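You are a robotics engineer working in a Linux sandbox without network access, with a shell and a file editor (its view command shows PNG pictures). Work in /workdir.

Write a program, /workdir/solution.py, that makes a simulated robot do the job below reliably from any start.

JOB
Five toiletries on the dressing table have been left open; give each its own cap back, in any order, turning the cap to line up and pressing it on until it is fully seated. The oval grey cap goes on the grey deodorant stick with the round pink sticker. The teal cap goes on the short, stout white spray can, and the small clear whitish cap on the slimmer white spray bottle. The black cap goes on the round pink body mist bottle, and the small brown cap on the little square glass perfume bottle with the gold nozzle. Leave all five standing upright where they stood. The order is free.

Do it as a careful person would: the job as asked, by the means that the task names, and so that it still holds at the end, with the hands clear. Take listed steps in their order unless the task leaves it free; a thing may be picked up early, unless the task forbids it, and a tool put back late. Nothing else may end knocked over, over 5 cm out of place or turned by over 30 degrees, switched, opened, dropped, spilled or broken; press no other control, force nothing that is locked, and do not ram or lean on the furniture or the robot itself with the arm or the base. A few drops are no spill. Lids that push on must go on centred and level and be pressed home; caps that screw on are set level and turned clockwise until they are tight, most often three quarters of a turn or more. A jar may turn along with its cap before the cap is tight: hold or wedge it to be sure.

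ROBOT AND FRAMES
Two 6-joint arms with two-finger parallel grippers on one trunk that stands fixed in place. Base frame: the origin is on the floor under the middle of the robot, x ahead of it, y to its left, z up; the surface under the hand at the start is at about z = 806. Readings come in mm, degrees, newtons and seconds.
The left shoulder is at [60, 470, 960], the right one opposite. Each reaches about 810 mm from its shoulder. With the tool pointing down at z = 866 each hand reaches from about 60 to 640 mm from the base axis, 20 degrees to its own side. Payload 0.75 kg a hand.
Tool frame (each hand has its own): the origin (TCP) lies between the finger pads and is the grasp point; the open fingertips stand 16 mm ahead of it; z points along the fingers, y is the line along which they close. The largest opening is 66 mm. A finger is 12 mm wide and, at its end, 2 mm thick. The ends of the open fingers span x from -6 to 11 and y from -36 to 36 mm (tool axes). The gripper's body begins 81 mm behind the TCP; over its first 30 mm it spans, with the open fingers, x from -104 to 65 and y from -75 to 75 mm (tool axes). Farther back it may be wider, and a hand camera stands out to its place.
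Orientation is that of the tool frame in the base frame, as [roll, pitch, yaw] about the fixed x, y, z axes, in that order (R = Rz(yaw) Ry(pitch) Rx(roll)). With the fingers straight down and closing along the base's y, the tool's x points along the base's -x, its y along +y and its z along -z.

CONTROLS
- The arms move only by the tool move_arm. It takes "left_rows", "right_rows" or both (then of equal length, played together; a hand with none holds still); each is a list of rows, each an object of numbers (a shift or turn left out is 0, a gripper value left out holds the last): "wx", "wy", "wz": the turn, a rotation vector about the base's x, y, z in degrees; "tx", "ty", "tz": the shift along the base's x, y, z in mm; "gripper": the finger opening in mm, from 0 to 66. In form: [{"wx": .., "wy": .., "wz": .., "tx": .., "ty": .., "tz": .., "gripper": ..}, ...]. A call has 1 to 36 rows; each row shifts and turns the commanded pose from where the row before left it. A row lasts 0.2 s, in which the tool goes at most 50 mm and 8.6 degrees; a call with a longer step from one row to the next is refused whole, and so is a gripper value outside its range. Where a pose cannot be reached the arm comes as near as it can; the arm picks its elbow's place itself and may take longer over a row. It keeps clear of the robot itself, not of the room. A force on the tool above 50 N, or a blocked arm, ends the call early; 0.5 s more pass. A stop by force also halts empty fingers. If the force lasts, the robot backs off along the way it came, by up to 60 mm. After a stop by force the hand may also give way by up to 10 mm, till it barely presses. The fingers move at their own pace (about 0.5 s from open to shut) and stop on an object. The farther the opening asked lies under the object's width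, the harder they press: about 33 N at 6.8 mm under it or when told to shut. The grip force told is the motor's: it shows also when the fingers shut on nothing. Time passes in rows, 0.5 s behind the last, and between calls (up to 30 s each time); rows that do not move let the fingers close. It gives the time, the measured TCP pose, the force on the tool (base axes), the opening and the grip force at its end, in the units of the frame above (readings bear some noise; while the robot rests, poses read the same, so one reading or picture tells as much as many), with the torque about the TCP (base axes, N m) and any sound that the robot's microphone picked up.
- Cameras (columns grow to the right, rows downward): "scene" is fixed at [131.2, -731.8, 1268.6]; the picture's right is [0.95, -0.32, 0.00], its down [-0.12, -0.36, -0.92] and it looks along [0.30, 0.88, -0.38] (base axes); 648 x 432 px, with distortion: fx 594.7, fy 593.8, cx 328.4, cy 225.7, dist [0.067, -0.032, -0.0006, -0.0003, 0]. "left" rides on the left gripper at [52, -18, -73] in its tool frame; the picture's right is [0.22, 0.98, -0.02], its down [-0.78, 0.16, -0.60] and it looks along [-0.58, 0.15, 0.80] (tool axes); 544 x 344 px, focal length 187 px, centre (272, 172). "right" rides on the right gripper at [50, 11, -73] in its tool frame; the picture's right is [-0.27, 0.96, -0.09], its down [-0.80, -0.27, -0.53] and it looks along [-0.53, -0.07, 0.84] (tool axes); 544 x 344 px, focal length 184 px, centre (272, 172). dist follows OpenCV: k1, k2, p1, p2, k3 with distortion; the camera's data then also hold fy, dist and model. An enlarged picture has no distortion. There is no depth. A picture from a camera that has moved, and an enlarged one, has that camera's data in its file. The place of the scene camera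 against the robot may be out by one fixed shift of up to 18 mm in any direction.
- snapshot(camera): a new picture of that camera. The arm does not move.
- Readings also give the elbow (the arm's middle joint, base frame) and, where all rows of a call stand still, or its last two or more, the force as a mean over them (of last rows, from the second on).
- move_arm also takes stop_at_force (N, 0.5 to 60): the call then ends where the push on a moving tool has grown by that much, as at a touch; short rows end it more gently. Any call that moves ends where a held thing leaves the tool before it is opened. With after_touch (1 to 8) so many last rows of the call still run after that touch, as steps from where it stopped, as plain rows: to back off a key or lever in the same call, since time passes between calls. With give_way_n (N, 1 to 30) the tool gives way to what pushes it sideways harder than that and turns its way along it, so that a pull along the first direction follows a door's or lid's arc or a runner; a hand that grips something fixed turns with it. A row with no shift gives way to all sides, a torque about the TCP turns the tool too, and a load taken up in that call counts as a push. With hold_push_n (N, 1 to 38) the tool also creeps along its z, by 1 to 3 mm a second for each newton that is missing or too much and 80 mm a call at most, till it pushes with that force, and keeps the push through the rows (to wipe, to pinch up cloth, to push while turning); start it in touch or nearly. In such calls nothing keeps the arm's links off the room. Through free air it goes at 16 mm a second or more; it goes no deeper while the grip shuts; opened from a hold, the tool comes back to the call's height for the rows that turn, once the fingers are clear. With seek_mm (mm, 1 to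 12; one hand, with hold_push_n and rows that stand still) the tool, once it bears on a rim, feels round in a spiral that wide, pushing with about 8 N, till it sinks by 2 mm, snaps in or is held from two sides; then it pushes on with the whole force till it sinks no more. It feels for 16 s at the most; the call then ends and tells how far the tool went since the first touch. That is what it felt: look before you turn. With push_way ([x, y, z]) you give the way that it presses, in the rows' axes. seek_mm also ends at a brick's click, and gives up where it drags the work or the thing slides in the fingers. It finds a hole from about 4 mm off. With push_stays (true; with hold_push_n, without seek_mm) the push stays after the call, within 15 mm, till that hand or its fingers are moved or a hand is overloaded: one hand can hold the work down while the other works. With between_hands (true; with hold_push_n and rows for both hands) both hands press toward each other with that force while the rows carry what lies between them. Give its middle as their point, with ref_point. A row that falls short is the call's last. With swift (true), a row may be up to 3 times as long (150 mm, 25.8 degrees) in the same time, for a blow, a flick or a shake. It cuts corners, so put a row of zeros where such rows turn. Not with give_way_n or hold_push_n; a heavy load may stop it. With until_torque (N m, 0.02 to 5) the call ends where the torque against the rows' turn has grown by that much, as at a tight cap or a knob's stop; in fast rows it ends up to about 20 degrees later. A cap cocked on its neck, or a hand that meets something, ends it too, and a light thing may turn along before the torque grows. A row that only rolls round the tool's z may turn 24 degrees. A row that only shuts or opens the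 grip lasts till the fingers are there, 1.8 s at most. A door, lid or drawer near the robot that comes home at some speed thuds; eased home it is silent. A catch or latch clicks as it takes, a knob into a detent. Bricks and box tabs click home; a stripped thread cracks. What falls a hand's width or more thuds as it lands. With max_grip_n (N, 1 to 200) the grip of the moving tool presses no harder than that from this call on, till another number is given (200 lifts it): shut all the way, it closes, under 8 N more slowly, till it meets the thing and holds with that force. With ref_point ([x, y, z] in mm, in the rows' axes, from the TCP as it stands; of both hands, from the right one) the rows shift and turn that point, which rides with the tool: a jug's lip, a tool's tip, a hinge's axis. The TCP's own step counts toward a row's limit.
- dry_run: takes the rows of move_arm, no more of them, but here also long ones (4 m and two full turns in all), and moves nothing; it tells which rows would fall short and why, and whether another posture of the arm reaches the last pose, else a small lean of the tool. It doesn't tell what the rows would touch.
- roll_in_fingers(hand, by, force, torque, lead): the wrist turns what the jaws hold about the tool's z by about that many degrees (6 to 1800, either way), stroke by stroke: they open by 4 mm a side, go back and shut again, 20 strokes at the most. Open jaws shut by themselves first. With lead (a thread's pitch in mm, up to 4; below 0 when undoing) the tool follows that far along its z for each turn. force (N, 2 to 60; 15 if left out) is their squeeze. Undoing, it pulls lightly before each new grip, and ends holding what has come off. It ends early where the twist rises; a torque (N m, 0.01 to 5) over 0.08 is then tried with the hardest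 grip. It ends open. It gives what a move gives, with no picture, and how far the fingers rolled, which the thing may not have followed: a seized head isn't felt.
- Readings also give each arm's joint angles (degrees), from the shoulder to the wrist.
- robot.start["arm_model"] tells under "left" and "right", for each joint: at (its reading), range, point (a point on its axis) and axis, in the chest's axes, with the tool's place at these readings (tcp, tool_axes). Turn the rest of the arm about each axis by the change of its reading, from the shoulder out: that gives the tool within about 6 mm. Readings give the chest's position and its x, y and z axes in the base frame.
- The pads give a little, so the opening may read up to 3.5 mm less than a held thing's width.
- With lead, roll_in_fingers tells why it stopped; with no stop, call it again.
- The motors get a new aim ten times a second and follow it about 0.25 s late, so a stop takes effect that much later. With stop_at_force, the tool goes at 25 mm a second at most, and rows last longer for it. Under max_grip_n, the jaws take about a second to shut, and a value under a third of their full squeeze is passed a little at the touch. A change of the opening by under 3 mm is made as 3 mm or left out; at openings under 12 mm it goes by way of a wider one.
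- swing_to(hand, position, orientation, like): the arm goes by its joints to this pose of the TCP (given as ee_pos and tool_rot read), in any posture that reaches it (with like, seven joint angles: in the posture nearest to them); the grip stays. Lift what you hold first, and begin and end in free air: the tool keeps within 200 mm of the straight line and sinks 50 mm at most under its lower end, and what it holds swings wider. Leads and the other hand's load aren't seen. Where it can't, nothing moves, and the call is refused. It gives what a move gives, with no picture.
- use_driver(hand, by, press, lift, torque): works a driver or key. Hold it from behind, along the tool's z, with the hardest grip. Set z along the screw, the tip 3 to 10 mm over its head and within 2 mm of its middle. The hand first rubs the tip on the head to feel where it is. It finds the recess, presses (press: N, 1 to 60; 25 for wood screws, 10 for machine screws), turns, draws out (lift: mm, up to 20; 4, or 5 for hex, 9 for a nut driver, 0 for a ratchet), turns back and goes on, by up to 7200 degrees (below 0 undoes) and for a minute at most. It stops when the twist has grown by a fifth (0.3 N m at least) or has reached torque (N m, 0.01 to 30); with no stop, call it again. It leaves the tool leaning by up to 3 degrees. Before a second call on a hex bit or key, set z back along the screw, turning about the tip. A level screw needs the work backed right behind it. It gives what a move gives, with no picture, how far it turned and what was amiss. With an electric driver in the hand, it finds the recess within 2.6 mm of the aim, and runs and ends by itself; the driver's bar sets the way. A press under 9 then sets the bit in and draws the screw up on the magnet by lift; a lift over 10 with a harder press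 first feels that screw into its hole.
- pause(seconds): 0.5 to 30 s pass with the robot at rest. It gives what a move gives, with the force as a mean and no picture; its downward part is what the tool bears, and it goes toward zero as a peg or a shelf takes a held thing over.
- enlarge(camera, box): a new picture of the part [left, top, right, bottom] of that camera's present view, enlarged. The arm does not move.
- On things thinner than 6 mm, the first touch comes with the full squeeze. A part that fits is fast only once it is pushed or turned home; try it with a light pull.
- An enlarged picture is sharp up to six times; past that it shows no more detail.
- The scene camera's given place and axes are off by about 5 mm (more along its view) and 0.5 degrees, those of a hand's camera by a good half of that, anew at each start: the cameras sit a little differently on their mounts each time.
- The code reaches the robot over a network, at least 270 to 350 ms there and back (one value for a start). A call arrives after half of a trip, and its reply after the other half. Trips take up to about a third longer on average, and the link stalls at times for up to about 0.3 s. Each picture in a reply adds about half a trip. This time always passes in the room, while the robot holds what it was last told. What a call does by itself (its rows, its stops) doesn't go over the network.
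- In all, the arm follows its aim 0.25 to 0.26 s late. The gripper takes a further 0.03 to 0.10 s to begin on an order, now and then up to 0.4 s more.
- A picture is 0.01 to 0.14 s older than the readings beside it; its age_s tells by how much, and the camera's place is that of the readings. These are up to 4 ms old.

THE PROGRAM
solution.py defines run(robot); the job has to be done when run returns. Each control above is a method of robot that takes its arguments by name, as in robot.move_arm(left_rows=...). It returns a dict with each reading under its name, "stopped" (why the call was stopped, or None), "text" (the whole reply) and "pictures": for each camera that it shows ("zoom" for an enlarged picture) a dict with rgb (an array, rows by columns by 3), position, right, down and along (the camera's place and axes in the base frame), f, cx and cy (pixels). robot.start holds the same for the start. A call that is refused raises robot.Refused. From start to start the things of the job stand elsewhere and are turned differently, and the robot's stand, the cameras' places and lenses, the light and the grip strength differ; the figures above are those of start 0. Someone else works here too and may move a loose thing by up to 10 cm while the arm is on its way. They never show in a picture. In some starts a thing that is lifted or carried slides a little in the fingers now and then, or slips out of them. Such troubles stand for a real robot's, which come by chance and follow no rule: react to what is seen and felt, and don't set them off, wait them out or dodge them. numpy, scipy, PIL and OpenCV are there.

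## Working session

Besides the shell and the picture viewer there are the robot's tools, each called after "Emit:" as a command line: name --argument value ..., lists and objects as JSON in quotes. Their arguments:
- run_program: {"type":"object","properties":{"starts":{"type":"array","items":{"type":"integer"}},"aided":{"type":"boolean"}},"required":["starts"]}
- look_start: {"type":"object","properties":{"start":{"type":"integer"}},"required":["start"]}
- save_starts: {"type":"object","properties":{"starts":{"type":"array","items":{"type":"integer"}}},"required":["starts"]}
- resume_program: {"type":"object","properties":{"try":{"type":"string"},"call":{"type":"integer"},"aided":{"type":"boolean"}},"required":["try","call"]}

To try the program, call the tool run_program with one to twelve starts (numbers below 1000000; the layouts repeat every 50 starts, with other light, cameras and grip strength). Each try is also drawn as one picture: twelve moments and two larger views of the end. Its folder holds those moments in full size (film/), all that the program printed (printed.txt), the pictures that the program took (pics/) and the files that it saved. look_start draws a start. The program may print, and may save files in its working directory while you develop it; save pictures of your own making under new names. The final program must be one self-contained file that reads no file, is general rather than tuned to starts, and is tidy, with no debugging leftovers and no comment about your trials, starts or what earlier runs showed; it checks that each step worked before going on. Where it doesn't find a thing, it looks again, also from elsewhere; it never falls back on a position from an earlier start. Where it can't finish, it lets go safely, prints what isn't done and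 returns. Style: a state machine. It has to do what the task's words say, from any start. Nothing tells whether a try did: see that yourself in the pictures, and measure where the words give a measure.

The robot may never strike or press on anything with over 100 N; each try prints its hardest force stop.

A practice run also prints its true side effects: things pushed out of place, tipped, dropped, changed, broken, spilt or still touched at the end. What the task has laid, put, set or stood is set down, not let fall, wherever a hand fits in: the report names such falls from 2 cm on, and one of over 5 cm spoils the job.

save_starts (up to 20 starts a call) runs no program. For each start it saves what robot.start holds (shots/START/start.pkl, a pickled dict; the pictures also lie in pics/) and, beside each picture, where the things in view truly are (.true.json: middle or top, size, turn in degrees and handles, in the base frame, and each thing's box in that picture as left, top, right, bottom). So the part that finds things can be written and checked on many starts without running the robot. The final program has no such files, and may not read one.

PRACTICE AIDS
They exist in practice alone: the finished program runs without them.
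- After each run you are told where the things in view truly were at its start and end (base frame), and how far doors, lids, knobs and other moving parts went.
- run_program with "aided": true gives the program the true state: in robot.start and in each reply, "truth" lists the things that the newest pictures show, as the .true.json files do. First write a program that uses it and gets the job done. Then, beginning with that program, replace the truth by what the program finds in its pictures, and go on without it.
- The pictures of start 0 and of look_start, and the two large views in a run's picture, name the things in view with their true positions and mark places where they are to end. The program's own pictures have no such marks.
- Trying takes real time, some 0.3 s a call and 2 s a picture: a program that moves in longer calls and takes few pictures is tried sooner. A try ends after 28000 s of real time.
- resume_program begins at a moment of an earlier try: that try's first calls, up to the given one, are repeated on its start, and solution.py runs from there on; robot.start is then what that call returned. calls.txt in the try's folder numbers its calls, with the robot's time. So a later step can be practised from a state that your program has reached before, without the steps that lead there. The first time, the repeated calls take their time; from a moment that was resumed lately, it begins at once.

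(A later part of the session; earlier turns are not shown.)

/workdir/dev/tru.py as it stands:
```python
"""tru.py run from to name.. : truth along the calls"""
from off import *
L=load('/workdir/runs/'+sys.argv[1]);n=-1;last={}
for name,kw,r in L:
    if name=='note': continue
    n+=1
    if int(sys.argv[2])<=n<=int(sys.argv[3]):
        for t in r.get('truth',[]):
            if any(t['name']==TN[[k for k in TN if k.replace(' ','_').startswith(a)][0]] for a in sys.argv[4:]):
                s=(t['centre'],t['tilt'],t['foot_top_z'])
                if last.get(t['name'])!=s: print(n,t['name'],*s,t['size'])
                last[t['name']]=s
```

```bash
cd /workdir/dev && cat p1_arm.py; sed -n 555,600p ../runs/040_start1035/out.txt | cut -c1-260
```

```text
"""Give five open toiletries their caps back.

The hand cameras look over the table from many places. The views calibrate the arms and show the
bottles and caps, which are found by their outlines and colours. Each cap is gripped gently, lined
up over its bottle by close pictures, set on, and pressed with the shut fingertips until it snaps.

    survey -> scan -> choose -> measure -> pick -> carry -> line_up -> set_on -> press -> confirm
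    confirm -> choose, and choose -> finish when no cap is left
    any trouble -> recover -> scan -> put_down (if a cap is still held) -> choose
    choose -> inspect (a cap that sits on its bottle but has not snapped) -> press or pick
    recover -> give_up when trouble follows trouble

Lengths are in mm and places in the base frame, unless said otherwise.
"""

from collections import Counter
from functools import cached_property
from itertools import product

import cv2
import numpy as np
from scipy.optimize import least_squares
from scipy.sparse import coo_matrix
from scipy.sparse.csgraph import connected_components
from scipy.spatial import ConvexHull
from scipy.spatial.transform import Rotation

UP = np.array([0.0, 0.0, 1.0])


class Trouble(Exception):
    """A step did not work out."""


# ---------------------------------------------------------------- kinematics

SHOULDER = {"left": np.array([60.0, 470.0, 960.0]), "right": np.array([60.0, -470.0, 960.0])}
UPPER_ARM = np.array([59.55, 0.0, 300.0])
FOREARM = 300.0
HAND = 199.7
JOINT_LOW = np.radians([-120, -60, 27, -120, 10, -165])
JOINT_HIGH = np.radians([120, 67, 160, 120, 121, 165])
FRICTION_LAG = np.radians([0.08, 0.95, 0.38, 0.10, 0.06, 0.10])
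STIFFNESS = np.array([300.0, 220.0, 380.0, 200.0, 200.0, 100.0])  # N m a radian
NIMBLE = np.array([1.0, 0.0, 0.0, 1.0, 1.0, 0.0])  # joints with little friction, for fine corrections
OPEN = 66.0
GRIP_FORCE = 6  # newtons; the caps are thin and give in a hard grip
BRUSH, TOUCH = 7.8, 8.5  # loads in newtons that tell of a likely and a sure touch; friction alone gives less


def turn(axis, angle):
    """Rotation matrix about the x, y or z axis (0, 1, 2); radians."""
    c, s = np.cos(angle), np.sin(angle)
    i, j = (axis + 1) % 3, (axis + 2) % 3
    rot = np.eye(3)
    rot[i, i], rot[i, j], rot[j, i], rot[j, j] = c, -s, s, c
    return rot


def from_rotvec(vec):
    return cv2.Rodrigues(np.asarray(vec, float))[0]


def to_rotvec(rot):
    return Rotation.from_matrix(rot).as_rotvec()


def unit(vec):
    return vec / (np.linalg.norm(vec, axis=-1, keepdims=True) + 1e-12)


def eased(rows):
    """Shares of a way, row by row, for a move that starts and ends softly."""
    return (1 - np.cos(np.linspace(0, np.pi, int(rows) + 3)[1:])) / 2


def attitude(heading, lean):
    """Tool axes for fingers that lean from straight down toward a heading; degrees."""
    return turn(2, np.radians(heading)) @ turn(1, np.radians(180 - lean))


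def chain(side, q):
    """The tool's place and axes, and a point on and the direction of each joint's axis."""
    upper = turn(2, q[0]) @ turn(1, q[1])
    fore = upper @ turn(1, q[2])
    rolled = fore @ turn(2, q[3])
    rot = rolled @ turn(1, q[4]) @ turn(2, q[5])
    elbow = SHOULDER[side] + upper @ UPPER_ARM
    wrist = elbow + FOREARM * fore[:, 2]
    points = np.array([SHOULDER[side], SHOULDER[side], elbow, wrist, wrist, wrist])
    axes = np.array([UP, upper[:, 1], upper[:, 1], fore[:, 2], rolled[:, 1], rot[:, 2]])
    return wrist + HAND * rot[:, 2], rot, points, axes


def forward(side, q):
    return chain(side, q)[:2]


def inverse(side, pos, rot):
    """Joint angles, elbow up, for a tool pose; a pose too far off gives a straight elbow."""
    wrist = pos - HAND * rot[:, 2] - SHOULDER[side]
    upper, kink = np.linalg.norm(UPPER_ARM), np.arctan2(UPPER_ARM[0], UPPER_ARM[2])
    waist = np.arctan2(wrist[1], wrist[0])
    bend = np.arccos(np.clip((wrist @ wrist - upper**2 - FOREARM**2) / (2 * upper * FOREARM), -1, 1))
    lift = np.arctan2(np.hypot(*wrist[:2]), wrist[2])
    lift -= np.arctan2(FOREARM * np.sin(bend), upper + FOREARM * np.cos(bend))
    hand = (turn(2, waist) @ turn(1, lift + bend)).T @ rot
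    return np.array([waist, lift - kink, bend + kink, np.arctan2(hand[1, 2], hand[0, 2]),
                     np.arccos(np.clip(hand[2, 2], -1, 1)), np.arctan2(hand[2, 1], -hand[2, 0])])


def levers(side, q):
    """Joint torques (N m) with which the tool pushes straight down by one newton."""
    pos, _, points, axes = chain(side, q)
    return -np.cross(axes, pos - points)[:, 2] / 1000


class Arm:
    """One arm: moves the true tool pose along straight lines, allowing for joint friction.

    errors holds what the calibration found: joint offsets (6), sag of four joints under the
    arm's weight (4), and the shift (3) and turn (3) of the camera on its bracket.
    """

    ERROR_SIZES = np.r_[np.radians([1.0, 0.4, 0.4, 2.5, 2.5, 2.5, 0.8, 1.0, 2.0, 2.0]),
                        [3.0] * 3, np.radians([0.35] * 3)]

    def __init__(self, robot, side):
        self.robot, self.side = robot, side
        self.errors = np.zeros(len(self.ERROR_SIZES))
        self.way = np.zeros(6)
        self.trim = np.zeros(6)
        self.sounds = ""
        self.note(robot.start)
        self.aim = self.read_pose
        pos, rot = self.read_pose
        picture = robot.start["pictures"][side]
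        self.mount = rot.T @ (picture["position"] - pos), rot.T @ camera_axes(picture)
        self.finder = View(self, picture)

    def note(self, reply):
        side = self.side
        self.read_pose = (np.array(reply[side + "_ee_pos"]),
                          Rotation.from_euler("xyz", reply[side + "_tool_rot"], degrees=True).as_matrix())
        self.q = inverse(side, *self.read_pose)
        self.force, self.moment = np.array(reply[side + "_force"]), np.array(reply[side + "_moment"])
        self.width = reply[side + "_grip_width"]

    def call(self, control, **arguments):
        reply = getattr(self.robot, control)(**arguments)
        self.sounds += str(reply.get("heard") or "")
        return reply

    @property
    def load(self):
        """The downward push that the shoulder's torque stands for, its friction included."""
        pos, _, points, axes = chain(self.side, self.q)
        torque = axes[1] @ (np.cross(pos - points[1], self.force) / 1000 + self.moment)
        return -torque / levers(self.side, self.q)[1]

    def offsets(self, q):
        return self.errors[:6] + np.r_[0, self.errors[6:10], 0] * levers(self.side, q)

    def pose(self, q=None):
        """The true tool pose at the present, or the given, joint readings."""
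        q = self.q if q is None else q
        return forward(self.side, q + self.offsets(q))

    def camera_mount(self):
        return self.mount[0] + self.errors[10:13], from_rotvec(self.errors[13:16]) @ self.mount[1]

    def joints_for(self, pos, rot):
        q = inverse(self.side, pos, rot)
        return q - self.offsets(q)

    def reaches(self, pos, rot):
        q = self.joints_for(pos, rot)
        return bool(np.all((q > JOINT_LOW) & (q < JOINT_HIGH)))

    def play(self, rows, **options):
        for first in range(0, len(rows), 36):
            reply = self.call("move_arm", **{self.side + "_rows": rows[first:first + 36]}, **options)
            self.note(reply)
            if reply["stopped"]:
                self.aim, self.way = self.read_pose, np.zeros(6)
                raise Trouble(f"the {self.side} arm was stopped: {reply['stopped']}")

    def send(self, aims, grip=None):
        """Play joint aims as rows of move_arm."""
        rows = []
        for q in aims:
            pos, rot = forward(self.side, q)
            step = np.r_[pos - self.aim[0], np.degrees(to_rotvec(rot @ self.aim[1].T))]
            parts = int(max(np.linalg.norm(step[:3]) / 48, np.linalg.norm(step[3:]) / 8.3)) + 1
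            row = dict(zip(("tx", "ty", "tz", "wx", "wy", "wz"), (step / parts).tolist()))
            if grip is not None:
                row["gripper"] = float(grip)
            rows += [row] * parts
            self.aim = pos, rot
        self.play(rows)

    def follow(self, path, grip=None):
        """Go through joint angles, each aim leading by the lag that friction gives its joint."""
        aims, last = [], self.q
        for q in path:
            moves = np.abs(q - last) > np.radians(0.1)
            self.way = np.where(moves, np.sign(q - last), self.way)
            last = np.where(moves, q, last)
            aims.append(q + self.way * FRICTION_LAG)
        self.send(aims + aims[-1:], grip)
        (pos, rot), (read_pos, read_rot) = forward(self.side, path[-1]), self.read_pose
        self.aim = self.aim[0] + read_pos - pos, read_rot @ rot.T @ self.aim[1]
        self.trim = np.zeros(6)

    def move(self, pos, rot, pace=20.0, grip=None):
        """Go along a straight line; pace is mm a row."""
        here, axes = self.pose()
        spin = to_rotvec(rot @ axes.T)
        shares = eased(max(np.linalg.norm(pos - here) / pace, np.linalg.norm(spin) / np.radians(5)))
        self.follow([self.joints_for(here + s * (pos - here), from_rotvec(s * spin) @ axes) for s in shares], grip)

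    def route(self, pos, rot):
        here, turns = self.pose()[0], self.joints_for(pos, rot) - self.q
        shares = eased(max(np.linalg.norm(pos - here) / 25, np.abs(turns).max() / np.radians(5)))
        return [(here + s * (pos - here), self.pose(self.q + s * turns)[1]) for s in shares]

    def travel(self, pos, rot, grip=None):
        """Go a long way along a straight line, turning by the joints, which keeps the wrist from flipping."""
        self.follow([self.joints_for(*pose) for pose in self.route(pos, rot)], grip)

    def nudge(self, shift):
        """A small step with no turn in it, which the arm follows most steadily."""
        self.aim = self.aim[0] + shift, self.aim[1]
        self.play([dict(zip(("tx", "ty", "tz"), (shift / 3).tolist()))] * 3)

    def where(self, point):
        pos, rot = self.pose()
        return pos + rot @ point

    def lower(self, point, place, stray=np.inf, load=np.inf, step=2.0):
        """Bring a point of the tool down to a place in small steps.

        False if it is held up on the way, or passes the limit given for its stray or its load.
        """
        miss = place - self.where(point)
        for _ in range(50):
            if miss[2] > -step * (1.2 if np.linalg.norm(miss[:2]) < 0.5 else 0.3):
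                return True
            self.nudge(np.r_[np.clip(0.4 * miss[:2], -0.7, 0.7), np.clip(0.6 * miss[2], -step, -step / 2)])
            before, miss = miss, place - self.where(point)
            held_up = self.load > TOUCH and miss[2] - before[2] < 0.4 * step
            if held_up or np.linalg.norm(miss[:2]) > stray or self.load > load:
                return False
        raise Trouble(f"the {self.side} hand does not come down")

    def bear_down(self, place, rot, push):
        """Press down on a place with about push newtons, loading each joint so that the tool does not stray."""
        q = self.joints_for(np.r_[place[:2], self.pose()[0][2]], rot)
        self.way[1:3] = 1
        begin = inverse(self.side, *self.aim)
        end = q + self.way * FRICTION_LAG + self.trim + push * levers(self.side, q) / STIFFNESS
        self.send([begin + s * (end - begin) for s in (0.4, 0.8, 1.0)])
        tcp, _, points, axes = chain(self.side, self.q)
        miss = (place - self.pose()[0])[:2]
        self.trim += 0.4 * np.linalg.pinv(np.cross(axes, tcp - points)[:, :2].T * NIMBLE) @ miss

    def relax(self):
        """Take the push off whatever the tool bears on."""
        begin, self.way = inverse(self.side, *self.aim), np.zeros(6)
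        self.send([begin + s * (self.q - begin) for s in eased(2)])

    def grip(self):
        self.play([{"gripper": 0.0}] * 2, max_grip_n=GRIP_FORCE)

    def release(self, width):
        """Slacken the grip and open the fingers by degrees, so that a strained cap cannot spring off.

        The rows all but stand still, as the arm holds its place best in these.
        """
        for opening, force in ((0, 1), (min(self.width + 3.6, width), 1), (width, GRIP_FORCE)):
            self.play([{"tz": 0.02, "gripper": float(opening)}] * 3, max_grip_n=force)

    def look(self):
        return View(self, self.call("snapshot", camera=self.side)["pictures"][self.side])

    def in_picture(self, points):
        """Where points lie in the camera's present view, as shares of its width and height."""
        self.finder.q = self.q
        self.finder.place()
        return self.finder.project(points) / self.finder.rgb.shape[1::-1]

    def zoom(self, *things):
        """An enlarged picture of things."""
        full = np.array(self.finder.rgb.shape[1::-1])
        pixels = full * np.clip(self.in_picture(np.vstack([thing.corners for thing in things])), 0, 1)
        size = full * np.clip(np.max((np.ptp(pixels, axis=0) + 24) / full), 1 / 6, 1)
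        corner = np.clip((pixels.min(0) + pixels.max(0) - size) / 2, 0, full - size)
        box = np.r_[corner, corner + size].round().astype(int).tolist()
        return View(self, self.call("enlarge", camera=self.side, box=box)["pictures"]["zoom"])


   #472 size_up perfume bottle n1 0.58 d[-0.59 -0.33  0.42] ang[100.32  -0.02   0.06] sc[ -8.01 -15.26]
   #472 size_up perfume bottle n1 0.55 d[-1.11 -0.04 -0.12] ang[100.36  -0.12  -0.02] sc[ -8.65 -12.64]
   #472 size_up perfume bottle n1 0.40 d[-0.82 -0.08 -0.04] ang[98.22 -0.04 -0.04] sc[ -8.82 -21.14]
   #472 size_up perfume bottle n1 0.34 d[ 0.09 -0.11  0.31] ang[97.97  0.03  0.05] sc[-9.76 -6.51]
   #472 size_up perfume bottle n1 0.41 d[-0.35 -0.19  0.19] ang[97.8 -0.  -0. ] sc[ -8.74 -22.94]
   #472 size_up perfume bottle n1 0.41 d[-0.64 -0.22  0.16] ang[98.56 -0.03  0.02] sc[-8.59 -4.91]
   #472 size_up perfume bottle n1 0.35 d[-0.28 -0.24  0.24] ang[97.62 -0.03  0.04] sc[ -8.91 -25.41]
   #472 size_up perfume bottle n1 0.39 d[-0.86 -0.14 -0.01] ang[99.44 -0.04 -0.03] sc[-8.69 -3.04]
   #472 catch spot perfume bottle 0.59 d[ 0.15 -0.16  0.2 ] [-0.  0.]
   #472 spot perfume bottle n1 0.59 d[-0.13  0.08  0.43] ang[102.73  -0.14   0.05] sc[ -6.65 -14.92]
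   #474 catch spot perfume bottle 0.61 d[-0.35 -0.58 -0.39] [-0.  0.]
   #474 spot perfume bottle n2 0.58 d[ 0.93  0.18 -0.7 ] ang[103.31  -0.25   0.02] sc[ -6.8  -13.75]
   #476 catch spot perfume bottle 0.70 d[-0.03  0.4   0.12] [-0.  0.]
   #476 spot perfume bottle n3 0.61 d[-0.18 -0.12  0.28] ang[104.14  -0.1    0.25] sc[ -6.39 -14.39]
   #478 catch spot brown cap 0.85 d[-0.13 -0.23 -0.21] [-0.  0.]
   #478 spot brown cap n1 0.85 d[ 0.16 -0.07 -0.32] ang[ 0.   -0.03  0.04] sc[ -6.44 -14.35]
   #480 catch spot brown cap 0.94 d[0.19 0.54 0.15] [-0.  0.]
   #480 spot brown cap n2 0.90 d[-0.5  -0.17  0.65] ang[ 0.   -0.03  0.01] sc[ -6.59 -14.41]
   #482 catch spot brown cap 0.88 d[ 0.34 -0.35 -0.14] [-0.  0.]
   #482 spot brown cap n3 0.89 d[ 0.13  0.21 -0.45] ang[ 0.   -0.03  0.05] sc[ -6.49 -14.34]
#482 PICK cpu114 brown cap right 10 [-13.57  36.91] [ 42.54  11.54 113.32   3.54  45.98 -23.73]  66.0
   #484 catch spot brown cap 0.80 d[-0.24  0.06  0.26] [-0.  0.]
   #484 spot brown cap n4 0.86 d[ 0.02 -0.06 -0.13] ang[ 0.   -0.04  0.13] sc[ -6.5  -14.35]
   #486 catch spot brown cap 0.85 d[-0.37  0.01  0.35] [-0.  0.]
   #486 spot brown cap n5 0.86 d[ 0.21 -0.06 -0.25] ang[ 0.   -0.04  0.15] sc[ -6.51 -14.32]
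   #488 catch spot brown cap 0.91 d[-0.24  0.17  0.51] [-0.  0.]
   #488 spot brown cap n6 0.87 d[ 0.18 -0.1  -0.26] ang[ 0.   -0.04  0.14] sc[ -6.51 -14.31]
   #490 catch spot brown cap 0.92 d[ 0.13 -0.07  0.13] [-0.  0.]
   #490 spot brown cap n7 0.87 d[-0.16  0.08  0.07] ang[ 0.   -0.06  0.12] sc[ -6.58 -14.36]
   #492 catch note_grip brown cap 0.84 d[ 0.26 -0.7   0.01] [0. 0.]
Trouble: the right arm was stopped: stopped in row 8 (right hand): the held thing left the tool; the commanded pose is now the measured one.
#493 RECOVER cpu114 brown cap right 10 [-13.57  36.91] [ 51.09  25.19  93.3  -13.73  56.43  71.18] [ 7.61 -0.61 25.43] 0.0
   #496 release moved [ 0.2  -0.12  0.09]
 RESTED brown cap 85.9 off [-44.94  62.46]  width 36.0
#498 SCAN cpu114 brown cap right 10 [-13.57  36.91] [ 35.48 -14.6  128.29  -0.98  65.7   -0.32]  66.0
#534 CHOOSE cpu146 brown cap right 10 [-13.57  36.91] [ 42.08  -4.61 128.16  -6.46  52.99  56.83]  66.0
Trouble: the brown cap is not found.
#534 RECOVER cpu146 brown cap right 10 [-13.57  36.91] [ 42.08  -4.61 128.16  -6.46  52.99  56.83]  66.0
#536 SCAN cpu146 brown cap right 10 [-13.57  36.91] [ 36.45 -13.67 129.02  -1.56  64.37   1.12]  66.0
#572 CHOOSE cpu178 brown cap right 10 [-13.57  36.91] [ 34.96  -1.9  124.16  -0.54  59.77  22.43]  66.0
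Trouble: the brown cap is not found.
#572 RECOVER cpu178 brown cap right 10 [-13.57  36.91] [ 34.96  -1.9  124.16  -0.54  59.77  22.43]  66.0
#574 SCAN cpu178 brown cap right 10 [-13.57  36.91] [ 36.12 -13.62 129.07  -2.23  63.75   0.7 ]  66.0
#610 CHOOSE cpu209 brown cap right 10 [-13.57  36.91] [ 32.42  -3.69 126.05  -1.36  56.95  32.66]  66.0
Trouble: the brown cap is not found.
#610 RECOVER cpu209 brown cap right 10 [-13.57  36.91] [ 32.42  -3.69 126.05  -1.36  56.95  32.66]  66.0
```

```bash
cd /workdir/dev && cat p3_things.py p4_find.py p5_plan.py
```

```text
# -------------------------------------------------------------------- things

def loft(*rings, squareness=2.0):
    """Corners of a convex solid through rings (height, half length[, half width])."""
    angles = np.linspace(0, 2 * np.pi, 32, endpoint=False)
    circle = np.c_[np.cos(angles), np.sin(angles)]
    circle = np.sign(circle) * np.abs(circle) ** (2 / squareness)
    return np.vstack([np.c_[circle * ring[1:], np.full(len(angles), ring[0])] for ring in rings])


# Each shape is a list of convex parts, from the top down, at its usual size.
SHAPES = {
    "perfume bottle": [loft((78.8, 5.45), (86.3, 5.45), (87.3, 4.4)),
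                       loft((65.6, 6.65), (72.85, 6.65), (73.7, 6.2)),
                       loft((1.0, 15.9, 10.2), (62.7, 15.9, 10.2), (64.6, 14.8, 9.8), squareness=10)],
    "body mist": [loft((102.1, 5.35), (109.9, 5.35), (110.7, 4.55)),
                  loft((87.9, 10.3), (96.3, 10.45), (97.0, 10.2)),
                  loft((0, 16.2), (3.6, 18.35), (81.5, 18.35), (88.0, 12.0))],
    "spray bottle": [loft((98.35, 5.55), (105.45, 5.55), (106.4, 5.05)),
                     loft((83.5, 7.15), (92.55, 7.2), (93.2, 6.6)),
                     loft((0.3, 12.2), (3.25, 13.45), (75.05, 13.4), (83.4, 7.9))],
    "spray can": [loft((92.25, 5.7), (99.5, 5.75), (100.4, 5.2)),
                  loft((79.0, 8.9), (86.4, 8.95), (87.0, 8.4)),
                  loft((0.2, 16.15), (3.3, 17.4), (75.05, 17.3), (77.45, 15.05))],
    "deodorant stick": [loft((73.1, 18.3, 8.7), (87.8, 18.6, 8.5), (92.7, 16.4, 7.3), (98.6, 7.4, 3.7), squareness=2.5),
                        loft((73.1, 24.45, 14.2), squareness=2.5),
                        loft((1.7, 21.8, 12.85), (73.1, 24.4, 14.35), squareness=2.5)],
    "brown cap": [loft((0, 10.3), (28.8, 10.3), (29.9, 9.5))],
    "black cap": [loft((0, 16.8), (32.9, 16.8), (34.2, 15.4))],
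    "clear cap": [loft((29.0, 9.5)), loft((0, 9.45)), loft((0, 9.45), (29.0, 9.45)),
                  loft((0, 11.0), (29.3, 11.0), (30.55, 10.2))],
    "teal cap": [loft((0, 17.25), (33.95, 17.2), (35.8, 15.85))],
    "oval cap": [loft((0, 24.45, 14.3), (20.85, 25.25, 14.6), (26.8, 22.3, 12.95), (35.4, 10.4, 5.75), squareness=2.5)],
}
PAIRS = {"brown cap": "perfume bottle", "black cap": "body mist", "clear cap": "spray bottle",
         "teal cap": "spray can", "oval cap": "deodorant stick"}
PLAY = (0, 1), (0.1, 0.5)  # between postures so many radians apart, two views may disagree by so many mm
SEATS = {"perfume bottle": 66.2, "body mist": 88.3, "spray bottle": 83.6, "spray can": 79.0, "deodorant stick": 73.4}


class Thing:
    """A shape with a state: its foot (3), yaw, tilt (2), and the logs of its width and height scales."""

    def __init__(self, name, state, parts=None):
        self.name, self.state = name, np.array(state, float)
        self.parts = parts or SHAPES[name]
        self.views, self.shares = [], []  # its close pictures, and how much of its outline each showed

    @property
    def is_open(self):
        return self.name in SEATS and self.parts is SHAPES[self.name]

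    @property
    def foot(self):
        return self.state[:3]

    @property
    def size(self):
        return np.ptp(np.vstack(self.parts), axis=0) * np.exp(self.state[[6, 6, 7]])

    @property
    def top(self):
        return self.world(np.array([0, 0, self.parts[0][:, 2].max()]))

    @property
    def rot(self):
        return from_rotvec([self.state[4], self.state[5], 0]) @ turn(2, self.state[3])

    @property
    def corners(self):
        return self.world(np.vstack(self.parts))

    @property
    def cover(self):
        """The faces of a convex solid round the thing."""
        return ConvexHull(self.changed([0, 0, -0.5, 0, 0, 0, 0.05, 0.03]).corners).equations

    def world(self, points):
        return (points * np.exp(self.state[[6, 6, 7]])) @ self.rot.T + self.foot

    def changed(self, by=0.0):
        return Thing(self.name, self.state + by, self.parts)

    def put(self, foot, rot):
        tilt = unit(np.cross(UP, rot[:, 2])) * np.arccos(np.clip(rot[2, 2], -1, 1))
        level = from_rotvec(-tilt) @ rot
        self.state[:6] = *foot, np.arctan2(level[1, 0], level[0, 0]), *tilt[:2]

    def outline(self, view, spacing):
        """Points of the shape, about spacing mm apart, on its outline in a view, and their normals there."""
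        spacing *= view.scale_at(self.top)
        points, normals, covers = [], [], []
        for part in self.parts:
            pixels = view.project(self.world(part))
            ring = cv2.convexHull(pixels.astype(np.float32), returnPoints=False)[:, 0]
            after = np.roll(ring, -1)
            sides = pixels[after] - pixels[ring]
            outward = unit(sides[:, ::-1] * [1, -1])
            ends = np.r_[0, np.cumsum(np.linalg.norm(sides, axis=1))]
            count = int(np.clip(ends[-1] / spacing, 8, 300))
            along = np.interp((np.arange(count) + 0.5) / count * ends[-1], ends, np.arange(len(ends)))
            side, share = along.astype(int), (along % 1)[:, None]
            places = pixels[ring[side]] + share * sides[side]
            bare = np.ones(count, bool)
            for directions, bounds in covers:
                bare &= (places @ directions.T - bounds).max(1) > 0.5
            covers.append((outward, np.sum(outward * pixels[ring], 1)))
            points.append((part[ring[side]] * (1 - share) + part[after[side]] * share)[bare])
            normals.append(outward[side][bare])
        return np.vstack(points), np.vstack(normals)

    def edges(self, view, shift, reach, spacing):
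        """Outline points in sight, their normals, the edges within reach mm of them, and how plain these are."""
        points, normals = self.outline(view, spacing)
        seen = view.sees(self.world(points))
        points, normals, scale = points[seen], normals[seen], view.scale_at(self.top)
        pixels = view.project(self.world(points)) + shift * scale
        return points, normals, *view.edges_near(pixels, normals, 1.5 + reach * scale)

    def fit(self, views, leeway, reaches=(4, 2.5, 1.5, 0.8), spacing=2.0, likely=None):
        """Draw the outline onto the edges in the views; gives the share of it that then lies on an edge.

        leeway is how far each value may stray from the likely state. The last view counts as exact,
        while the others may be a little out, as the arm's joints have some play.
        """
        likely = self.state.copy() if likely is None else likely
        shifts = np.zeros((len(views), 2))
        play = np.array([np.interp(np.linalg.norm(view.q - views[-1].q), *PLAY) for view in views[:-1]])[:, None]
        for reach in reaches:
            found = [self.edges(view, shift, reach, spacing) for view, shift in zip(views, shifts)]
            if sum(len(f[0]) for f in found) < 12:
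                return 0.0
            points, normals, edges, plain = (np.concatenate(column) for column in zip(*found))
            owner = np.repeat(np.arange(len(views)), [len(f[0]) for f in found])
            scale = np.array([view.scale_at(self.top) for view in views])[owner, None]
            normals = normals / (0.5 + 0.4 * reach * scale)

            def gaps(thing):
                places = thing.world(points)
                pixels = np.vstack([view.project(places[owner == k]) for k, view in enumerate(views)])
                return np.sum((pixels + shifts[owner] * scale - edges) * normals, 1)

            off = gaps(self)
            slopes = np.column_stack([(gaps(self.changed(step / 1e3)) - off) * 1e3 for step in leeway]
                                     + [mm * normals * scale * (owner[:, None] == k) for k, mm in enumerate(play)])
            strayed = np.r_[np.linalg.solve(leeway, self.state - likely), (shifts[:-1] / play).ravel()]
            for _ in range(4):
                weights = 0.3 * plain / (1 + off**2) ** 1.5
                change = -np.linalg.solve(slopes.T * weights @ slopes + np.eye(len(strayed)),
                                          slopes.T @ (weights * off) + strayed)
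                strayed, off = strayed + change, off + slopes @ change
            self.state, shifts[:-1] = likely + strayed[:8] @ leeway, play * strayed[8:].reshape(-1, 2)
        return float(np.mean(plain * np.exp(-off**2 / 2)))

    def adopt_best(self, trials, shares, margin=0.0):
        """Take on the state of the best of some fits; the first is kept unless another beats it by the margin."""
        best = np.argmax(shares) if max(shares) > shares[0] + margin else 0
        self.state = trials[best].state
        return shares[best]

    def catch(self, view, leeway, margin=0.0):
        """Fit to one view from several beginnings, since a bright edge inside can hold the outline fast."""
        steps = [(0, 0), (-2, 0), (2, 0), (0, -2), (0, 2), (0, -4), (0, 4)]
        trials = [self.changed(np.r_[view.rot[:, :2] @ step, np.zeros(5)]) for step in steps]
        shares = [trial.fit([view], leeway, (2, 1.5, 1, 0.6), 1.5, self.state) for trial in trials]
        return self.adopt_best(trials, shares, margin)

    def size_up(self, views, leeway):
        """Fit to views from several heights, since the sides of a bottle fit at any of them."""
        trials = [self.changed(np.r_[np.zeros(7), step] / 100) for step in (0, -3, 3, -6, 6, -9, 9, -12, 12)]
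        return self.adopt_best(trials, [trial.fit(views, leeway) for trial in trials], 0.03)


def leeway(place=0.0, height=0.0, yaw=0.0, tilt=0.0, size=0.0):
    """How far a fit may move a thing: mm, mm, degrees, degrees and a share of its size."""
    return np.diag(np.r_[place, place, height, np.radians([yaw, tilt, tilt]), size, size] + 1e-6)


def capped(cap):
    """The shape of a cap's bottle with the cap on it."""
    return [SHAPES[cap][-1] + SEATS[PAIRS[cap]] * UP, SHAPES[PAIRS[cap]][-1]]


# ----------------------------------------------------------------- searching

TABLE_AREA = (225, 670), (-400, 550)  # in x and in y
YAWS = {"perfume bottle": 6, "deodorant stick": 6, "oval cap": 10}  # turns to try for shapes that are not round
SHEER = "perfume bottle", "clear cap"  # their outlines are faint
# Brightness, redness and yellowness against the table top: of each body and of each open bottle's nozzle.
TINTS = {"perfume bottle": [(-0.27, 0.17, 0.06), (-0.47, 0.11, 0.21)], "brown cap": [(-0.7, 0.35, 0.24)],
         "body mist": [(-0.4, 0.5, -0.21), (-1.45, 0.04, -0.04)], "black cap": [(-1.35, 0.04, -0.04)],
         "spray bottle": [(0.14, 0.01, -0.01), (0.2, 0.03, -0.02)], "clear cap": [(0.3, 0.02, -0.04)],
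         "spray can": [(0.26, 0.02, -0.04), (0.15, 0.03, -0.02)], "teal cap": [(-0.25, -0.88, 0.01)],
         "deodorant stick": [(0.1, 0.05, -0.02), (0.25, 0.03, -0.02)], "oval cap": [(0.18, 0.045, -0.015)]}


def table_height(views):
    """The height of the level plane on which the fine patterns of the views agree best."""
    patterns = []
    for view in views:
        grey = np.log(cv2.cvtColor(view.rgb, cv2.COLOR_RGB2GRAY).astype(np.float32) + 10)
        fine = cv2.GaussianBlur(grey, None, 1.0) - cv2.GaussianBlur(grey, None, 2.5)
        patterns.append(np.clip(fine / 0.01, -1, 1) * view.clear)
    plane = np.dstack(np.meshgrid(np.arange(240, 500, 2), np.arange(-330, 430, 2), 0.0))
    heights, agreement = views[0].tool[0][2] - np.arange(150, 470, 2.0), []
    for height in heights:
        laid = np.array([view.read(pattern, plane + height * UP) for view, pattern in zip(views, patterns)])
        own = np.sum(laid**2)
        agreement.append((np.sum(laid.sum(0) ** 2) - own) / (np.sum(np.abs(laid).sum(0) ** 2) - own))
    return heights[np.argmax(agreement)]


def best_views(thing, views, count):
    """The views that show most of a thing, and show it largest."""
    corners = thing.corners[None, ::12]
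    shares = [(view.read(view.clear, corners).mean(), view) for view in views]
    shares.sort(key=lambda pair: np.linalg.norm(pair[1].pos - thing.foot) / (pair[0] + 1e-3))
    return [view for share, view in shares if share > 0.6][:count]


def off_colour(thing, views, shifts=np.zeros((1, 1, 3))):
    """How unlike its own colours a thing looks, shifted so: about 1 is usual, and over 10 it is something else."""
    patches = [thing.parts[-1]] + [np.vstack(thing.parts[:2])] * thing.is_open
    off = []
    for patch, usual in zip(patches, TINTS[thing.name]):
        inside = thing.world(0.5 * patch.mean(0) + 0.5 * patch[::7]) + shifts
        seen = np.median(np.hstack([view.tints(inside) for view in views]), 1)
        spread = np.array([0.25, 0.04, 0.04]) + np.array([0, 0.12, 0.1]) * abs(usual[1])
        off.append(np.sum(((seen - usual) / spread) ** 2, 1))
    return np.mean(off, 0)


def likely_places(model, views, count=12):
    """Where on the table, and how turned, a thing best suits the colours and the grain of the views."""
    shifts = np.dstack(np.meshgrid(*[np.arange(-26, 27, 4.0)] * 2, 0)).reshape(-1, 1, 3)
    turns = YAWS.get(model.name, 1)
    found = []
    for x in np.arange(*TABLE_AREA[0], 56) + 28:
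        for y in np.arange(*TABLE_AREA[1], 56) + 28:
            thing = Thing(model.name, np.r_[x, y, model.state[2:]], model.parts)
            chosen = best_views(thing, views, 7)
            if len(chosen) < 2:
                continue
            unlike = 0.015 * np.minimum(off_colour(thing, chosen, shifts), 40)
            for thing.state[3] in np.arange(turns) * np.pi / turns:
                score = -unlike
                for view in chosen:
                    points, normals = thing.outline(view, 6.0)
                    doubled = np.c_[normals[:, 0] ** 2 - normals[:, 1] ** 2, 2 * normals.prod(1)]
                    grain = view.read(view.grain, thing.world(points) + shifts)
                    score += np.sum(grain * doubled, 2).mean(1) / (len(chosen) + 0.5)
                found.append(np.c_[score, thing.state + np.pad(shifts[:, 0], ((0, 0), (0, 5)))])
    found, things = np.vstack(found + [np.zeros((0, 9))]), []
    while len(found) and len(things) < count:
        things.append(Thing(model.name, found[found[:, 0].argmax(), 1:], model.parts))
        found = found[np.linalg.norm(found[:, 1:3] - things[-1].foot[:2], axis=1) > 22]
    return things


def candidates(models, views, verdicts):
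    """Things that suit the models in shape and colour, each with a score.

    verdicts are earlier finds, each with 1 where a close look bore it out and -1 where it did not.
    """
    rated = []
    for model in models:
        free = leeway(5, 3, 20 * (model.name in YAWS), 0, 0.05 if model.name in PAIRS else 0.025)
        for guess in likely_places(model, views):
            near = best_views(guess, views, 8)
            if not near or off_colour(guess, near)[0] > 30:
                continue
            trials = {reaches: guess.changed() for reaches in ((5, 4, 2.5, 2, 1.5, 0.8), (2, 2, 2, 1.5, 1.5, 0.8))}
            share, reaches = max((trial.fit(near, free, reaches), reaches) for reaches, trial in trials.items())
            thing = trials[reaches]
            stretch = np.sum(np.linalg.solve(free, thing.state - model.state)[6:] ** 2)
            score = share - 0.02 * off_colour(thing, near)[0] - 0.005 * stretch
            credit = sum(verdict for earlier, verdict in verdicts
                         if earlier.name == thing.name and np.linalg.norm(earlier.foot - thing.foot) < 12)
            if score > (0.2 if thing.name in SHEER else 0.3):
                rated.append((score + 0.1 * credit + 0.05 * thing.is_open, thing))
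    return rated


def best_of(rated):
    """The best candidate of each name; each place goes to the thing that fits it best."""
    things = {}
    for _, thing in sorted(rated, key=lambda pair: -pair[0]):
        if all(np.linalg.norm(thing.foot - other.foot) > 20 for other in things.values()):
            things.setdefault(thing.name, thing)
    return things


# ------------------------------------------------------------------ planning

PINCH = np.array([2.5, 0.0, 6.0])  # the point of the pads that is laid on a cap's axis
PINCH_HEIGHT = 19  # over the cap's rim
OVAL = "oval cap", "deodorant stick"
TIP = np.array([7.5, 0.0, 15.5])  # the point of the shut fingertips that presses


def hand_balls(width):
    """The hand as balls (x, y, z, radius) in the tool frame."""
    half = width / 2
    side = [(0, half + 2, 11, 7), (0, half + 4, -6, 11), (8, half + 8, -25, 12), (-8, half + 8, -25, 12),
            (16, half + 15, -45, 15), (-16, half + 15, -45, 15), (0, half + 15, -66, 20),
            (10, 65, -88, 16), (-10, 65, -88, 16), (12, 40, -90, 17), (-12, 40, -90, 17),
            (55, 13, -85, 16), (-100, 12, -112, 18), (-75, 12, -123, 18)]
    middle = [(28, 0, -90, 14), (-48, 0, -124, 18), (0, 0, -115, 32), (0, 0, -160, 44), (0, 0, -205, 46)]
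    return np.vstack([side, np.multiply(side, [1, -1, 1, 1]), middle])


def crowding(pos, rot, width, columns):
    """The cost of how near the hand comes to upright columns (x, y, top, radius, weight)."""
    balls = hand_balls(width)
    apart = (balls[:, :3] @ rot.T + pos)[:, None] - columns[:, :3]
    sideways = np.linalg.norm(apart[..., :2], axis=-1) - columns[:, 3]
    gaps = np.hypot(np.maximum(sideways, 0), np.maximum(apart[..., 2], 0)) - balls[:, 3:]
    return np.linalg.norm(np.max(columns[:, 4] * np.clip(3 - gaps / 10, 0, 4) ** 3, 1))


def bearing(arm, point):
    return np.degrees(np.arctan2(*(point[:2] - SHOULDER[arm.side][:2])[::-1]))


def lined_up(heading, thing):
    """The nearest heading that runs along or across an oval thing; for others any heading will do."""
    return heading + (np.degrees(thing.state[3]) - heading + 45) % 90 - 45 if thing.name in OVAL else heading


def best_heading(arm, place, line, top, lean, width, columns, straight=1.0):
    """Cost and heading of the best way to hold a cap at a place, coming from the height top.

    With a line (degrees), the heading has to run along it.
    """
    outward = bearing(arm, place)
    best = np.inf, outward
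    for sway in range(-150, 151, 15) if line is None else (line - outward) % 180 - np.array([0, 180]):
        rot = attitude(outward + sway, lean)
        low = place + PINCH_HEIGHT * UP - rot @ PINCH
        high = np.r_[low[:2], top]
        if arm.reaches(low, rot) and arm.reaches(high, rot):
            q = np.degrees(arm.joints_for(low, rot))
            cost = crowding(low, rot, width, columns) + (max(0, 35 - q[4]) / 10) ** 2 + (max(0, 60 - q[2]) / 15) ** 2
            cost += straight * (sway / 60) ** 2 * (0.3 + lean / 20)
            best = min(best, (cost, outward + sway))
    return best


def obstacles(points, table, things):
    """Those of the points seen in the room that belong to other things standing over the table."""
    points = points[(points[:, 2] > table + 15) & (points[:, 2] < table + 400) & (np.abs(points[:, :2]).max(1) < 760)]
    for thing in things:
        points = points[np.linalg.norm(points[:, :2] - thing.foot[:2], axis=1) > thing.size[0] / 2 + 15]
    return points[np.sum(np.linalg.norm(points[:, None] - points, axis=2) < 30, 1) > 2]
```

```bash
cd /workdir/dev; python3 tru.py 040_start1035 488 502 brown perfume_bottle 2>&1 | tail -30; sed -n 488,500p ../runs/040_start1035/calls.txt | cut -c1-300; ls ../runs/040_start1035; cat p2_view.py
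```

```text
488 square perfume bottle [424.0, -197.0, 728.0] 0 [696.0, 760.0] [30.0, 20.0, 64.0]
488 square perfume bottle cap [376.0, -139.0, 709.0] 0 [696.0, 722.0] [19.0, 19.0, 26.0]
491 square perfume bottle cap [377.0, -137.0, 709.0] 0 [696.0, 722.0] [19.0, 19.0, 26.0]
493 square perfume bottle cap [397.0, -214.0, 705.0] 88 [692.0, 718.0] [19.0, 19.0, 26.0]
488 840.0 s enlarge
489 842.1 s move_arm
490 842.4 s enlarge
491 845.1 s move_arm
492 845.4 s enlarge
493 848.6 s move_arm
494 850.0 s move_arm
495 851.6 s move_arm
496 853.2 s move_arm
497 854.6 s move_arm
498 858.6 s move_arm
499 861.2 s move_arm
500 861.5 s snapshot
calls.txt
film
film.png
log.pkl
out.txt
pics
printed.txt
solution.py
# ------------------------------------------------------------------ pictures

FINGER = np.array([(x, y, z) for z, xs, ys in ((17, (-7, 7), (-1, 4)), (-52, (-27, 27), (-1, 20)),
                                              (-66, (-27, 27), (-1, 26))) for x in xs for y in ys], float)
FINGER_FACES = ConvexHull(FINGER).equations


def crosses(faces, eye, points):
    """Which of the lines from the eye to the points pass through a convex solid."""
    at_eye, at_end = faces[:, :3] @ eye + faces[:, 3], points @ faces[:, :3].T + faces[:, 3]
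    share = at_eye / (at_eye - at_end + 1e-9)
    enter = np.where(at_eye > 0, np.where(at_end > 0, 2, share), 0).max(1, initial=0)
    return enter < np.where((at_eye <= 0) & (at_end > 0), share, 1).min(1, initial=1)


def camera_axes(picture):
    return Rotation.from_matrix(np.c_[picture["right"], picture["down"], picture["along"]]).as_matrix()


class View:
    """A picture of a hand camera, with the camera's true pose as far as it is calibrated."""

    def __init__(self, arm, picture):
        self.arm, self.rgb, self.width = arm, picture["rgb"], arm.width
        self.focal = picture["f"]
        self.centre = np.array([picture["cx"], picture["cy"]]) - 0.5
        rot = camera_axes(picture) @ arm.mount[1].T
        self.q = inverse(arm.side, picture["position"] - rot @ arm.mount[0], rot)
        self.covers = []  # the faces of convex solids that hide what is behind them
        self.ground = None  # the colour of the table top
        self.place()

    def place(self):
        self.tool = pos, rot = self.arm.pose(self.q)
        shift, axes = self.arm.camera_mount()
        self.pos, self.rot = pos + rot @ shift, rot @ axes

    def project(self, points):
        local = (points - self.pos) @ self.rot
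        return local[..., :2] / np.maximum(local[..., 2:], 1.0) * self.focal + self.centre

    def scale_at(self, point):
        return self.focal / np.linalg.norm(point - self.pos)

    def rays(self, pixels):
        return unit(np.c_[(pixels - self.centre) / self.focal, np.ones(len(pixels))]) @ self.rot.T

    @cached_property
    def clear(self):
        """A mask that is 1 where the fingers do not hide the room."""
        mask = np.ones(self.rgb.shape[:2], np.uint8)
        pos, rot = self.tool
        for sign in (1, -1):
            corners = (FINGER + [0, self.width / 2, 0]) * [1, sign, 1]
            hull = cv2.convexHull(self.project(corners @ rot.T + pos).round().astype(np.int32))
            cv2.fillConvexPoly(mask, hull, 0)
        return cv2.erode(mask, np.ones((9, 9), np.uint8))

    def sees(self, points):
        """Which points lie in the picture, hidden neither by a finger nor by another thing."""
        pixels = self.project(points)
        seen = np.all((pixels > 3) & (pixels < np.array(self.rgb.shape[1::-1]) - 4), 1)
        pos, rot = self.tool
        for sign in (1, -1):
            eye, ends = ((p - pos) @ rot * [1, sign, 1] - [0, self.width / 2, 0] for p in (self.pos, points))
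            seen &= ~crosses(FINGER_FACES, eye, ends + 5 * unit(eye - ends))
        for faces in self.covers:
            seen &= ~crosses(faces, self.pos, points)
        return seen

    def read(self, image, points, outside=0):
        """The values of an image of this view at a table of points."""
        return cv2.remap(image, self.project(points).astype(np.float32), None, cv2.INTER_NEAREST, borderValue=outside)

    def note_ground(self, table):
        top = np.dstack(np.meshgrid(np.arange(290, 510, 12), np.arange(-260, 340, 12), table))
        colours = self.read(self.smooth, top)[self.read(self.clear, top) > 0]
        self.ground = np.median(colours if len(colours) > 20 else self.smooth[self.clear > 0], 0)

    def tints(self, points):
        """Brightness, redness and yellowness against the table top, in logs of ratios."""
        ratios = (self.read(self.smooth, points, self.ground.tolist()) + 8) / (self.ground + 8)
        return np.log(ratios) @ np.array([[1 / 3, 1, 0], [1 / 3, -1, 1], [1 / 3, 0, -1]])

    @cached_property
    def smooth(self):
        return cv2.GaussianBlur(self.rgb.astype(np.float32), None, 0.8)

    @cached_property
    def grain(self):
        """The directions of the edges round each pixel, as the cosine and sine of twice their angle."""
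        dx, dy = (cv2.Sobel(self.smooth, -1, k, 1 - k) / 8 for k in (1, 0))
        xx, yy, xy = (dx * dx).sum(2), (dy * dy).sum(2), (dx * dy).sum(2)
        field = np.dstack([xx - yy, 2 * xy]) * (self.clear / (xx + yy + 20))[..., None]
        return cv2.GaussianBlur(field, None, 1.5)

    def edges_near(self, pixels, normals, reach):
        """For each pixel the best edge within reach along its normal, and how plain it is, from 0 to 1."""
        if not len(pixels):
            return pixels, np.zeros(0)
        across = np.arange(-np.ceil(reach) - 1, np.ceil(reach) + 1.1, 0.5)
        lines = pixels[:, None] + across[:, None] * normals[:, None]
        sideways = 1.5 * (normals[:, ::-1] * [1, -1])[:, None]
        strips = np.array([cv2.remap(self.smooth, (lines + k * sideways).astype(np.float32), None, cv2.INTER_LINEAR,
                                     borderMode=cv2.BORDER_REPLICATE) for k in (-1, 0, 1)])
        mean = strips.mean(0)
        rise = np.sum((mean[:, 2:] - mean[:, :-2]) ** 2, -1)
        askew = np.sum((strips[2] - strips[0])[:, 1:-1] ** 2, -1) / 9
        plain = (rise / (rise + 8 * askew + 6))[:, 1:-1]
        before, here, after = (np.sqrt(rise[:, k:rise.shape[1] - 2 + k]) for k in range(3))
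        across = across[2:-2]
        plain *= (here >= before) & (here > after)
        best = np.arange(len(pixels)), np.argmax(plain * here**0.4 * np.exp(-0.7 * (across / reach) ** 2), 1)
        finer = 0.25 * (before - after)[best] / np.minimum((before + after - 2 * here)[best], -1e-6)
        return pixels + (across[best[1]] + np.clip(finer, -0.25, 0.25))[:, None] * normals, plain[best]

    @cached_property
    def features(self):
        """SIFT features, taken in a stereographic copy, which keeps shapes at the wide edges."""
        def source(pixels):
            flat = (pixels - [320, 240]) / 300
            return flat / (1 - np.sum(flat**2, -1, keepdims=True) / 4) * self.focal + self.centre

        lookup = source(np.dstack(np.meshgrid(np.arange(640), np.arange(480)))).astype(np.float32)
        grey = (255 * (cv2.cvtColor(self.rgb, cv2.COLOR_RGB2GRAY) / 255) ** 0.6).astype(np.uint8)
        grey = cv2.remap(grey, lookup, None, cv2.INTER_CUBIC, borderMode=cv2.BORDER_REPLICATE)
        mask = cv2.remap(self.clear, lookup, None, cv2.INTER_NEAREST)
        sift = cv2.SIFT_create(1000, contrastThreshold=0.008, enable_precise_upscale=True)
        found, codes = sift.detectAndCompute(grey, cv2.erode(mask, np.ones((9, 9), np.uint8)))
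        codes = np.zeros((0, 128), np.float32) if codes is None else codes
        return source(np.array([k.pt for k in found]).reshape(-1, 2)), np.sqrt(codes / codes.sum(1, keepdims=True))


# --------------------------------------------------------------- calibration

def match_features(a, b, gate):
    """Pairs of features that look alike and whose rays meet within gate (radians)."""
    (pixels_a, codes_a), (pixels_b, codes_b) = a.features, b.features
    if min(len(pixels_a), len(pixels_b)) < 2:
        return np.zeros((0, 2), int)
    planes = unit(np.cross(b.pos - a.pos, a.rays(pixels_a)))
    alike = (codes_a @ codes_b.T) * (np.abs(planes @ b.rays(pixels_b).T) < gate)
    i, j = np.arange(len(pixels_a)), alike.argmax(1)
    best, mutual = alike[i, j], alike.argmax(0)[j] == i
    alike[i, j] = 0
    good = mutual & (best > 0.92) & (1 - best < 0.55 * (1 - alike.max(1)))
    return np.c_[i, j][good]


def triangulate(origins, rays, track):
    """For each track the point nearest to its rays, and how firmly they fix it."""
    across = np.eye(3) - rays[:, :, None] * rays[:, None, :]
    gather = coo_matrix((np.ones(len(track)), (track, np.arange(len(track))))).tocsr()
    normal = (gather @ across.reshape(-1, 9)).reshape(-1, 3, 3) + 1e-9 * np.eye(3)
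    moment = gather @ (across @ origins[:, :, None])[:, :, 0]
    return np.linalg.solve(normal, moment[:, :, None])[:, :, 0], normal


def calibrate(arms, views):
    """Find the arms' errors that make the views agree; gives the points seen in the room."""
    first = np.cumsum([0] + [len(v.features[0]) for v in views])
    owner = np.repeat(np.arange(len(views)), np.diff(first))
    pixel = 1 / views[0].focal

    def all_rays():
        return np.array([v.pos for v in views])[owner], np.vstack([v.rays(v.features[0]) for v in views])

    def all_matches(gate):
        return np.vstack([match_features(a, b, gate) + first[[i, j]]
                          for i, a in enumerate(views) for j, b in enumerate(views[:i])
                          if 25 < np.linalg.norm(a.pos - b.pos) < 330]).T

    def assume(x):
        for arm, errors in zip(arms, x.reshape(len(arms), -1)):
            arm.errors = errors * Arm.ERROR_SIZES
        for view in views:
            view.place()

    def adjust(misfit, scale):
        def residuals(x):
            assume(x)
            off = misfit() / scale
            return np.r_[np.sign(off) * np.sqrt(np.log1p(off**2)), x]

        begin = np.concatenate([arm.errors / Arm.ERROR_SIZES for arm in arms])
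        assume(least_squares(residuals, begin, ftol=1e-4, max_nfev=20).x)

    def ray_gaps():
        origins, rays = all_rays()
        return np.sum(unit(np.cross(origins[right] - origins[left], rays[left])) * rays[right], 1)

    def point_gaps():
        origins, rays = (part[used] for part in all_rays())
        return unit(triangulate(origins, rays, track)[0][track] - origins) - rays

    assume(np.zeros(len(arms) * len(Arm.ERROR_SIZES)))
    left, right = all_matches(0.15)
    if len(left) < 200:
        raise Trouble("the hand cameras show too little to calibrate the arms")
    for scale in (6, 1.5):
        adjust(ray_gaps, scale * pixel)
    left, right = all_matches(8 * pixel)
    close = np.abs(ray_gaps()) < 1.5 * pixel
    links = coo_matrix((np.ones(close.sum()), (left[close], right[close])), (len(owner),) * 2)
    label = connected_components(links, directed=False)[1]
    used = np.arange(len(owner))
    for limit in (3, 1.3):
        while True:
            used = used[np.bincount(label[used])[label[used]] >= 3]
            track = np.unique(label[used], return_inverse=True)[1]
            gaps = np.linalg.norm(point_gaps(), axis=1)
            worst = np.zeros(len(track))
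            np.maximum.at(worst, track, gaps)
            if worst.max() <= limit * pixel:
                break
            used = used[gaps <= np.maximum(0.8 * worst[track], limit * pixel)]
        adjust(lambda: point_gaps().ravel(), 0.4 * pixel)
    points, firmness = triangulate(*(part[used] for part in all_rays()), track)
    return points[np.linalg.eigvalsh(firmness)[:, 0] > 0.01]
```

```bash
cd /workdir/runs && grep -l "left the tool" */printed.txt */out.txt 2>/dev/null; ls -d */ | wc -l; grep -h "Trouble" 0[2-4]*/out.txt | sed 's/row [0-9]*//' | sort | uniq -c | sort -rn | head -40
```

```text
033_start6/out.txt
040_start1035/out.txt
139
      7 Trouble: the oval cap has not snapped home.
      7 Trouble: the clear cap has not snapped home.
      7 Trouble: the brown cap has not snapped home.
      7 Trouble: the black cap has not snapped home.
      6 Trouble: the teal cap is not where it was.
      6 Trouble: the spray bottle is not where it was.
      6 Trouble: the deodorant stick is not where it was.
      6 Trouble: the clear cap is not where it was.
      6 Trouble: the body mist is not where it was.
      5 Trouble: the teal cap is not found.
      5 Trouble: the teal cap has not snapped home.
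      5 Trouble: the brown cap is not found.
      4 Trouble: the perfume bottle is not found.
      4 Trouble: the black cap is not held properly.
      4 Trouble: the black cap is not found.
      4 Trouble: neither arm reaches both the oval cap and its bottle.
      3 Trouble: the teal cap has not settled on its bottle.
      3 Trouble: the perfume bottle is not where it was.
      3 Trouble: the brown cap is not held properly.
      2 Trouble: the oval cap is not where it was.
      2 Trouble: the deodorant stick is not found.
      2 Trouble: the brown cap is not where it was.
      2 Trouble: the body mist is not found.
      1 Trouble: the teal cap is not held properly.
      1 Trouble: the spray can is not where it was.
      1 Trouble: the right arm was stopped: stopped in  (right hand): the held thing left the tool; the commanded pose is now the measured one.
      1 Trouble: the right arm was stopped: stopped in  (right hand): the force on the tool passed its limit at 50 N (the readings are from after the stop); the commanded pose is now the measured one.
      1 Trouble: the left arm was stopped: stopped in  (left hand): the held thing left the tool; the commanded pose is now the measured one.
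      1 Trouble: the clear cap is not held properly.
      1 Trouble: the black cap is not where it was.
```

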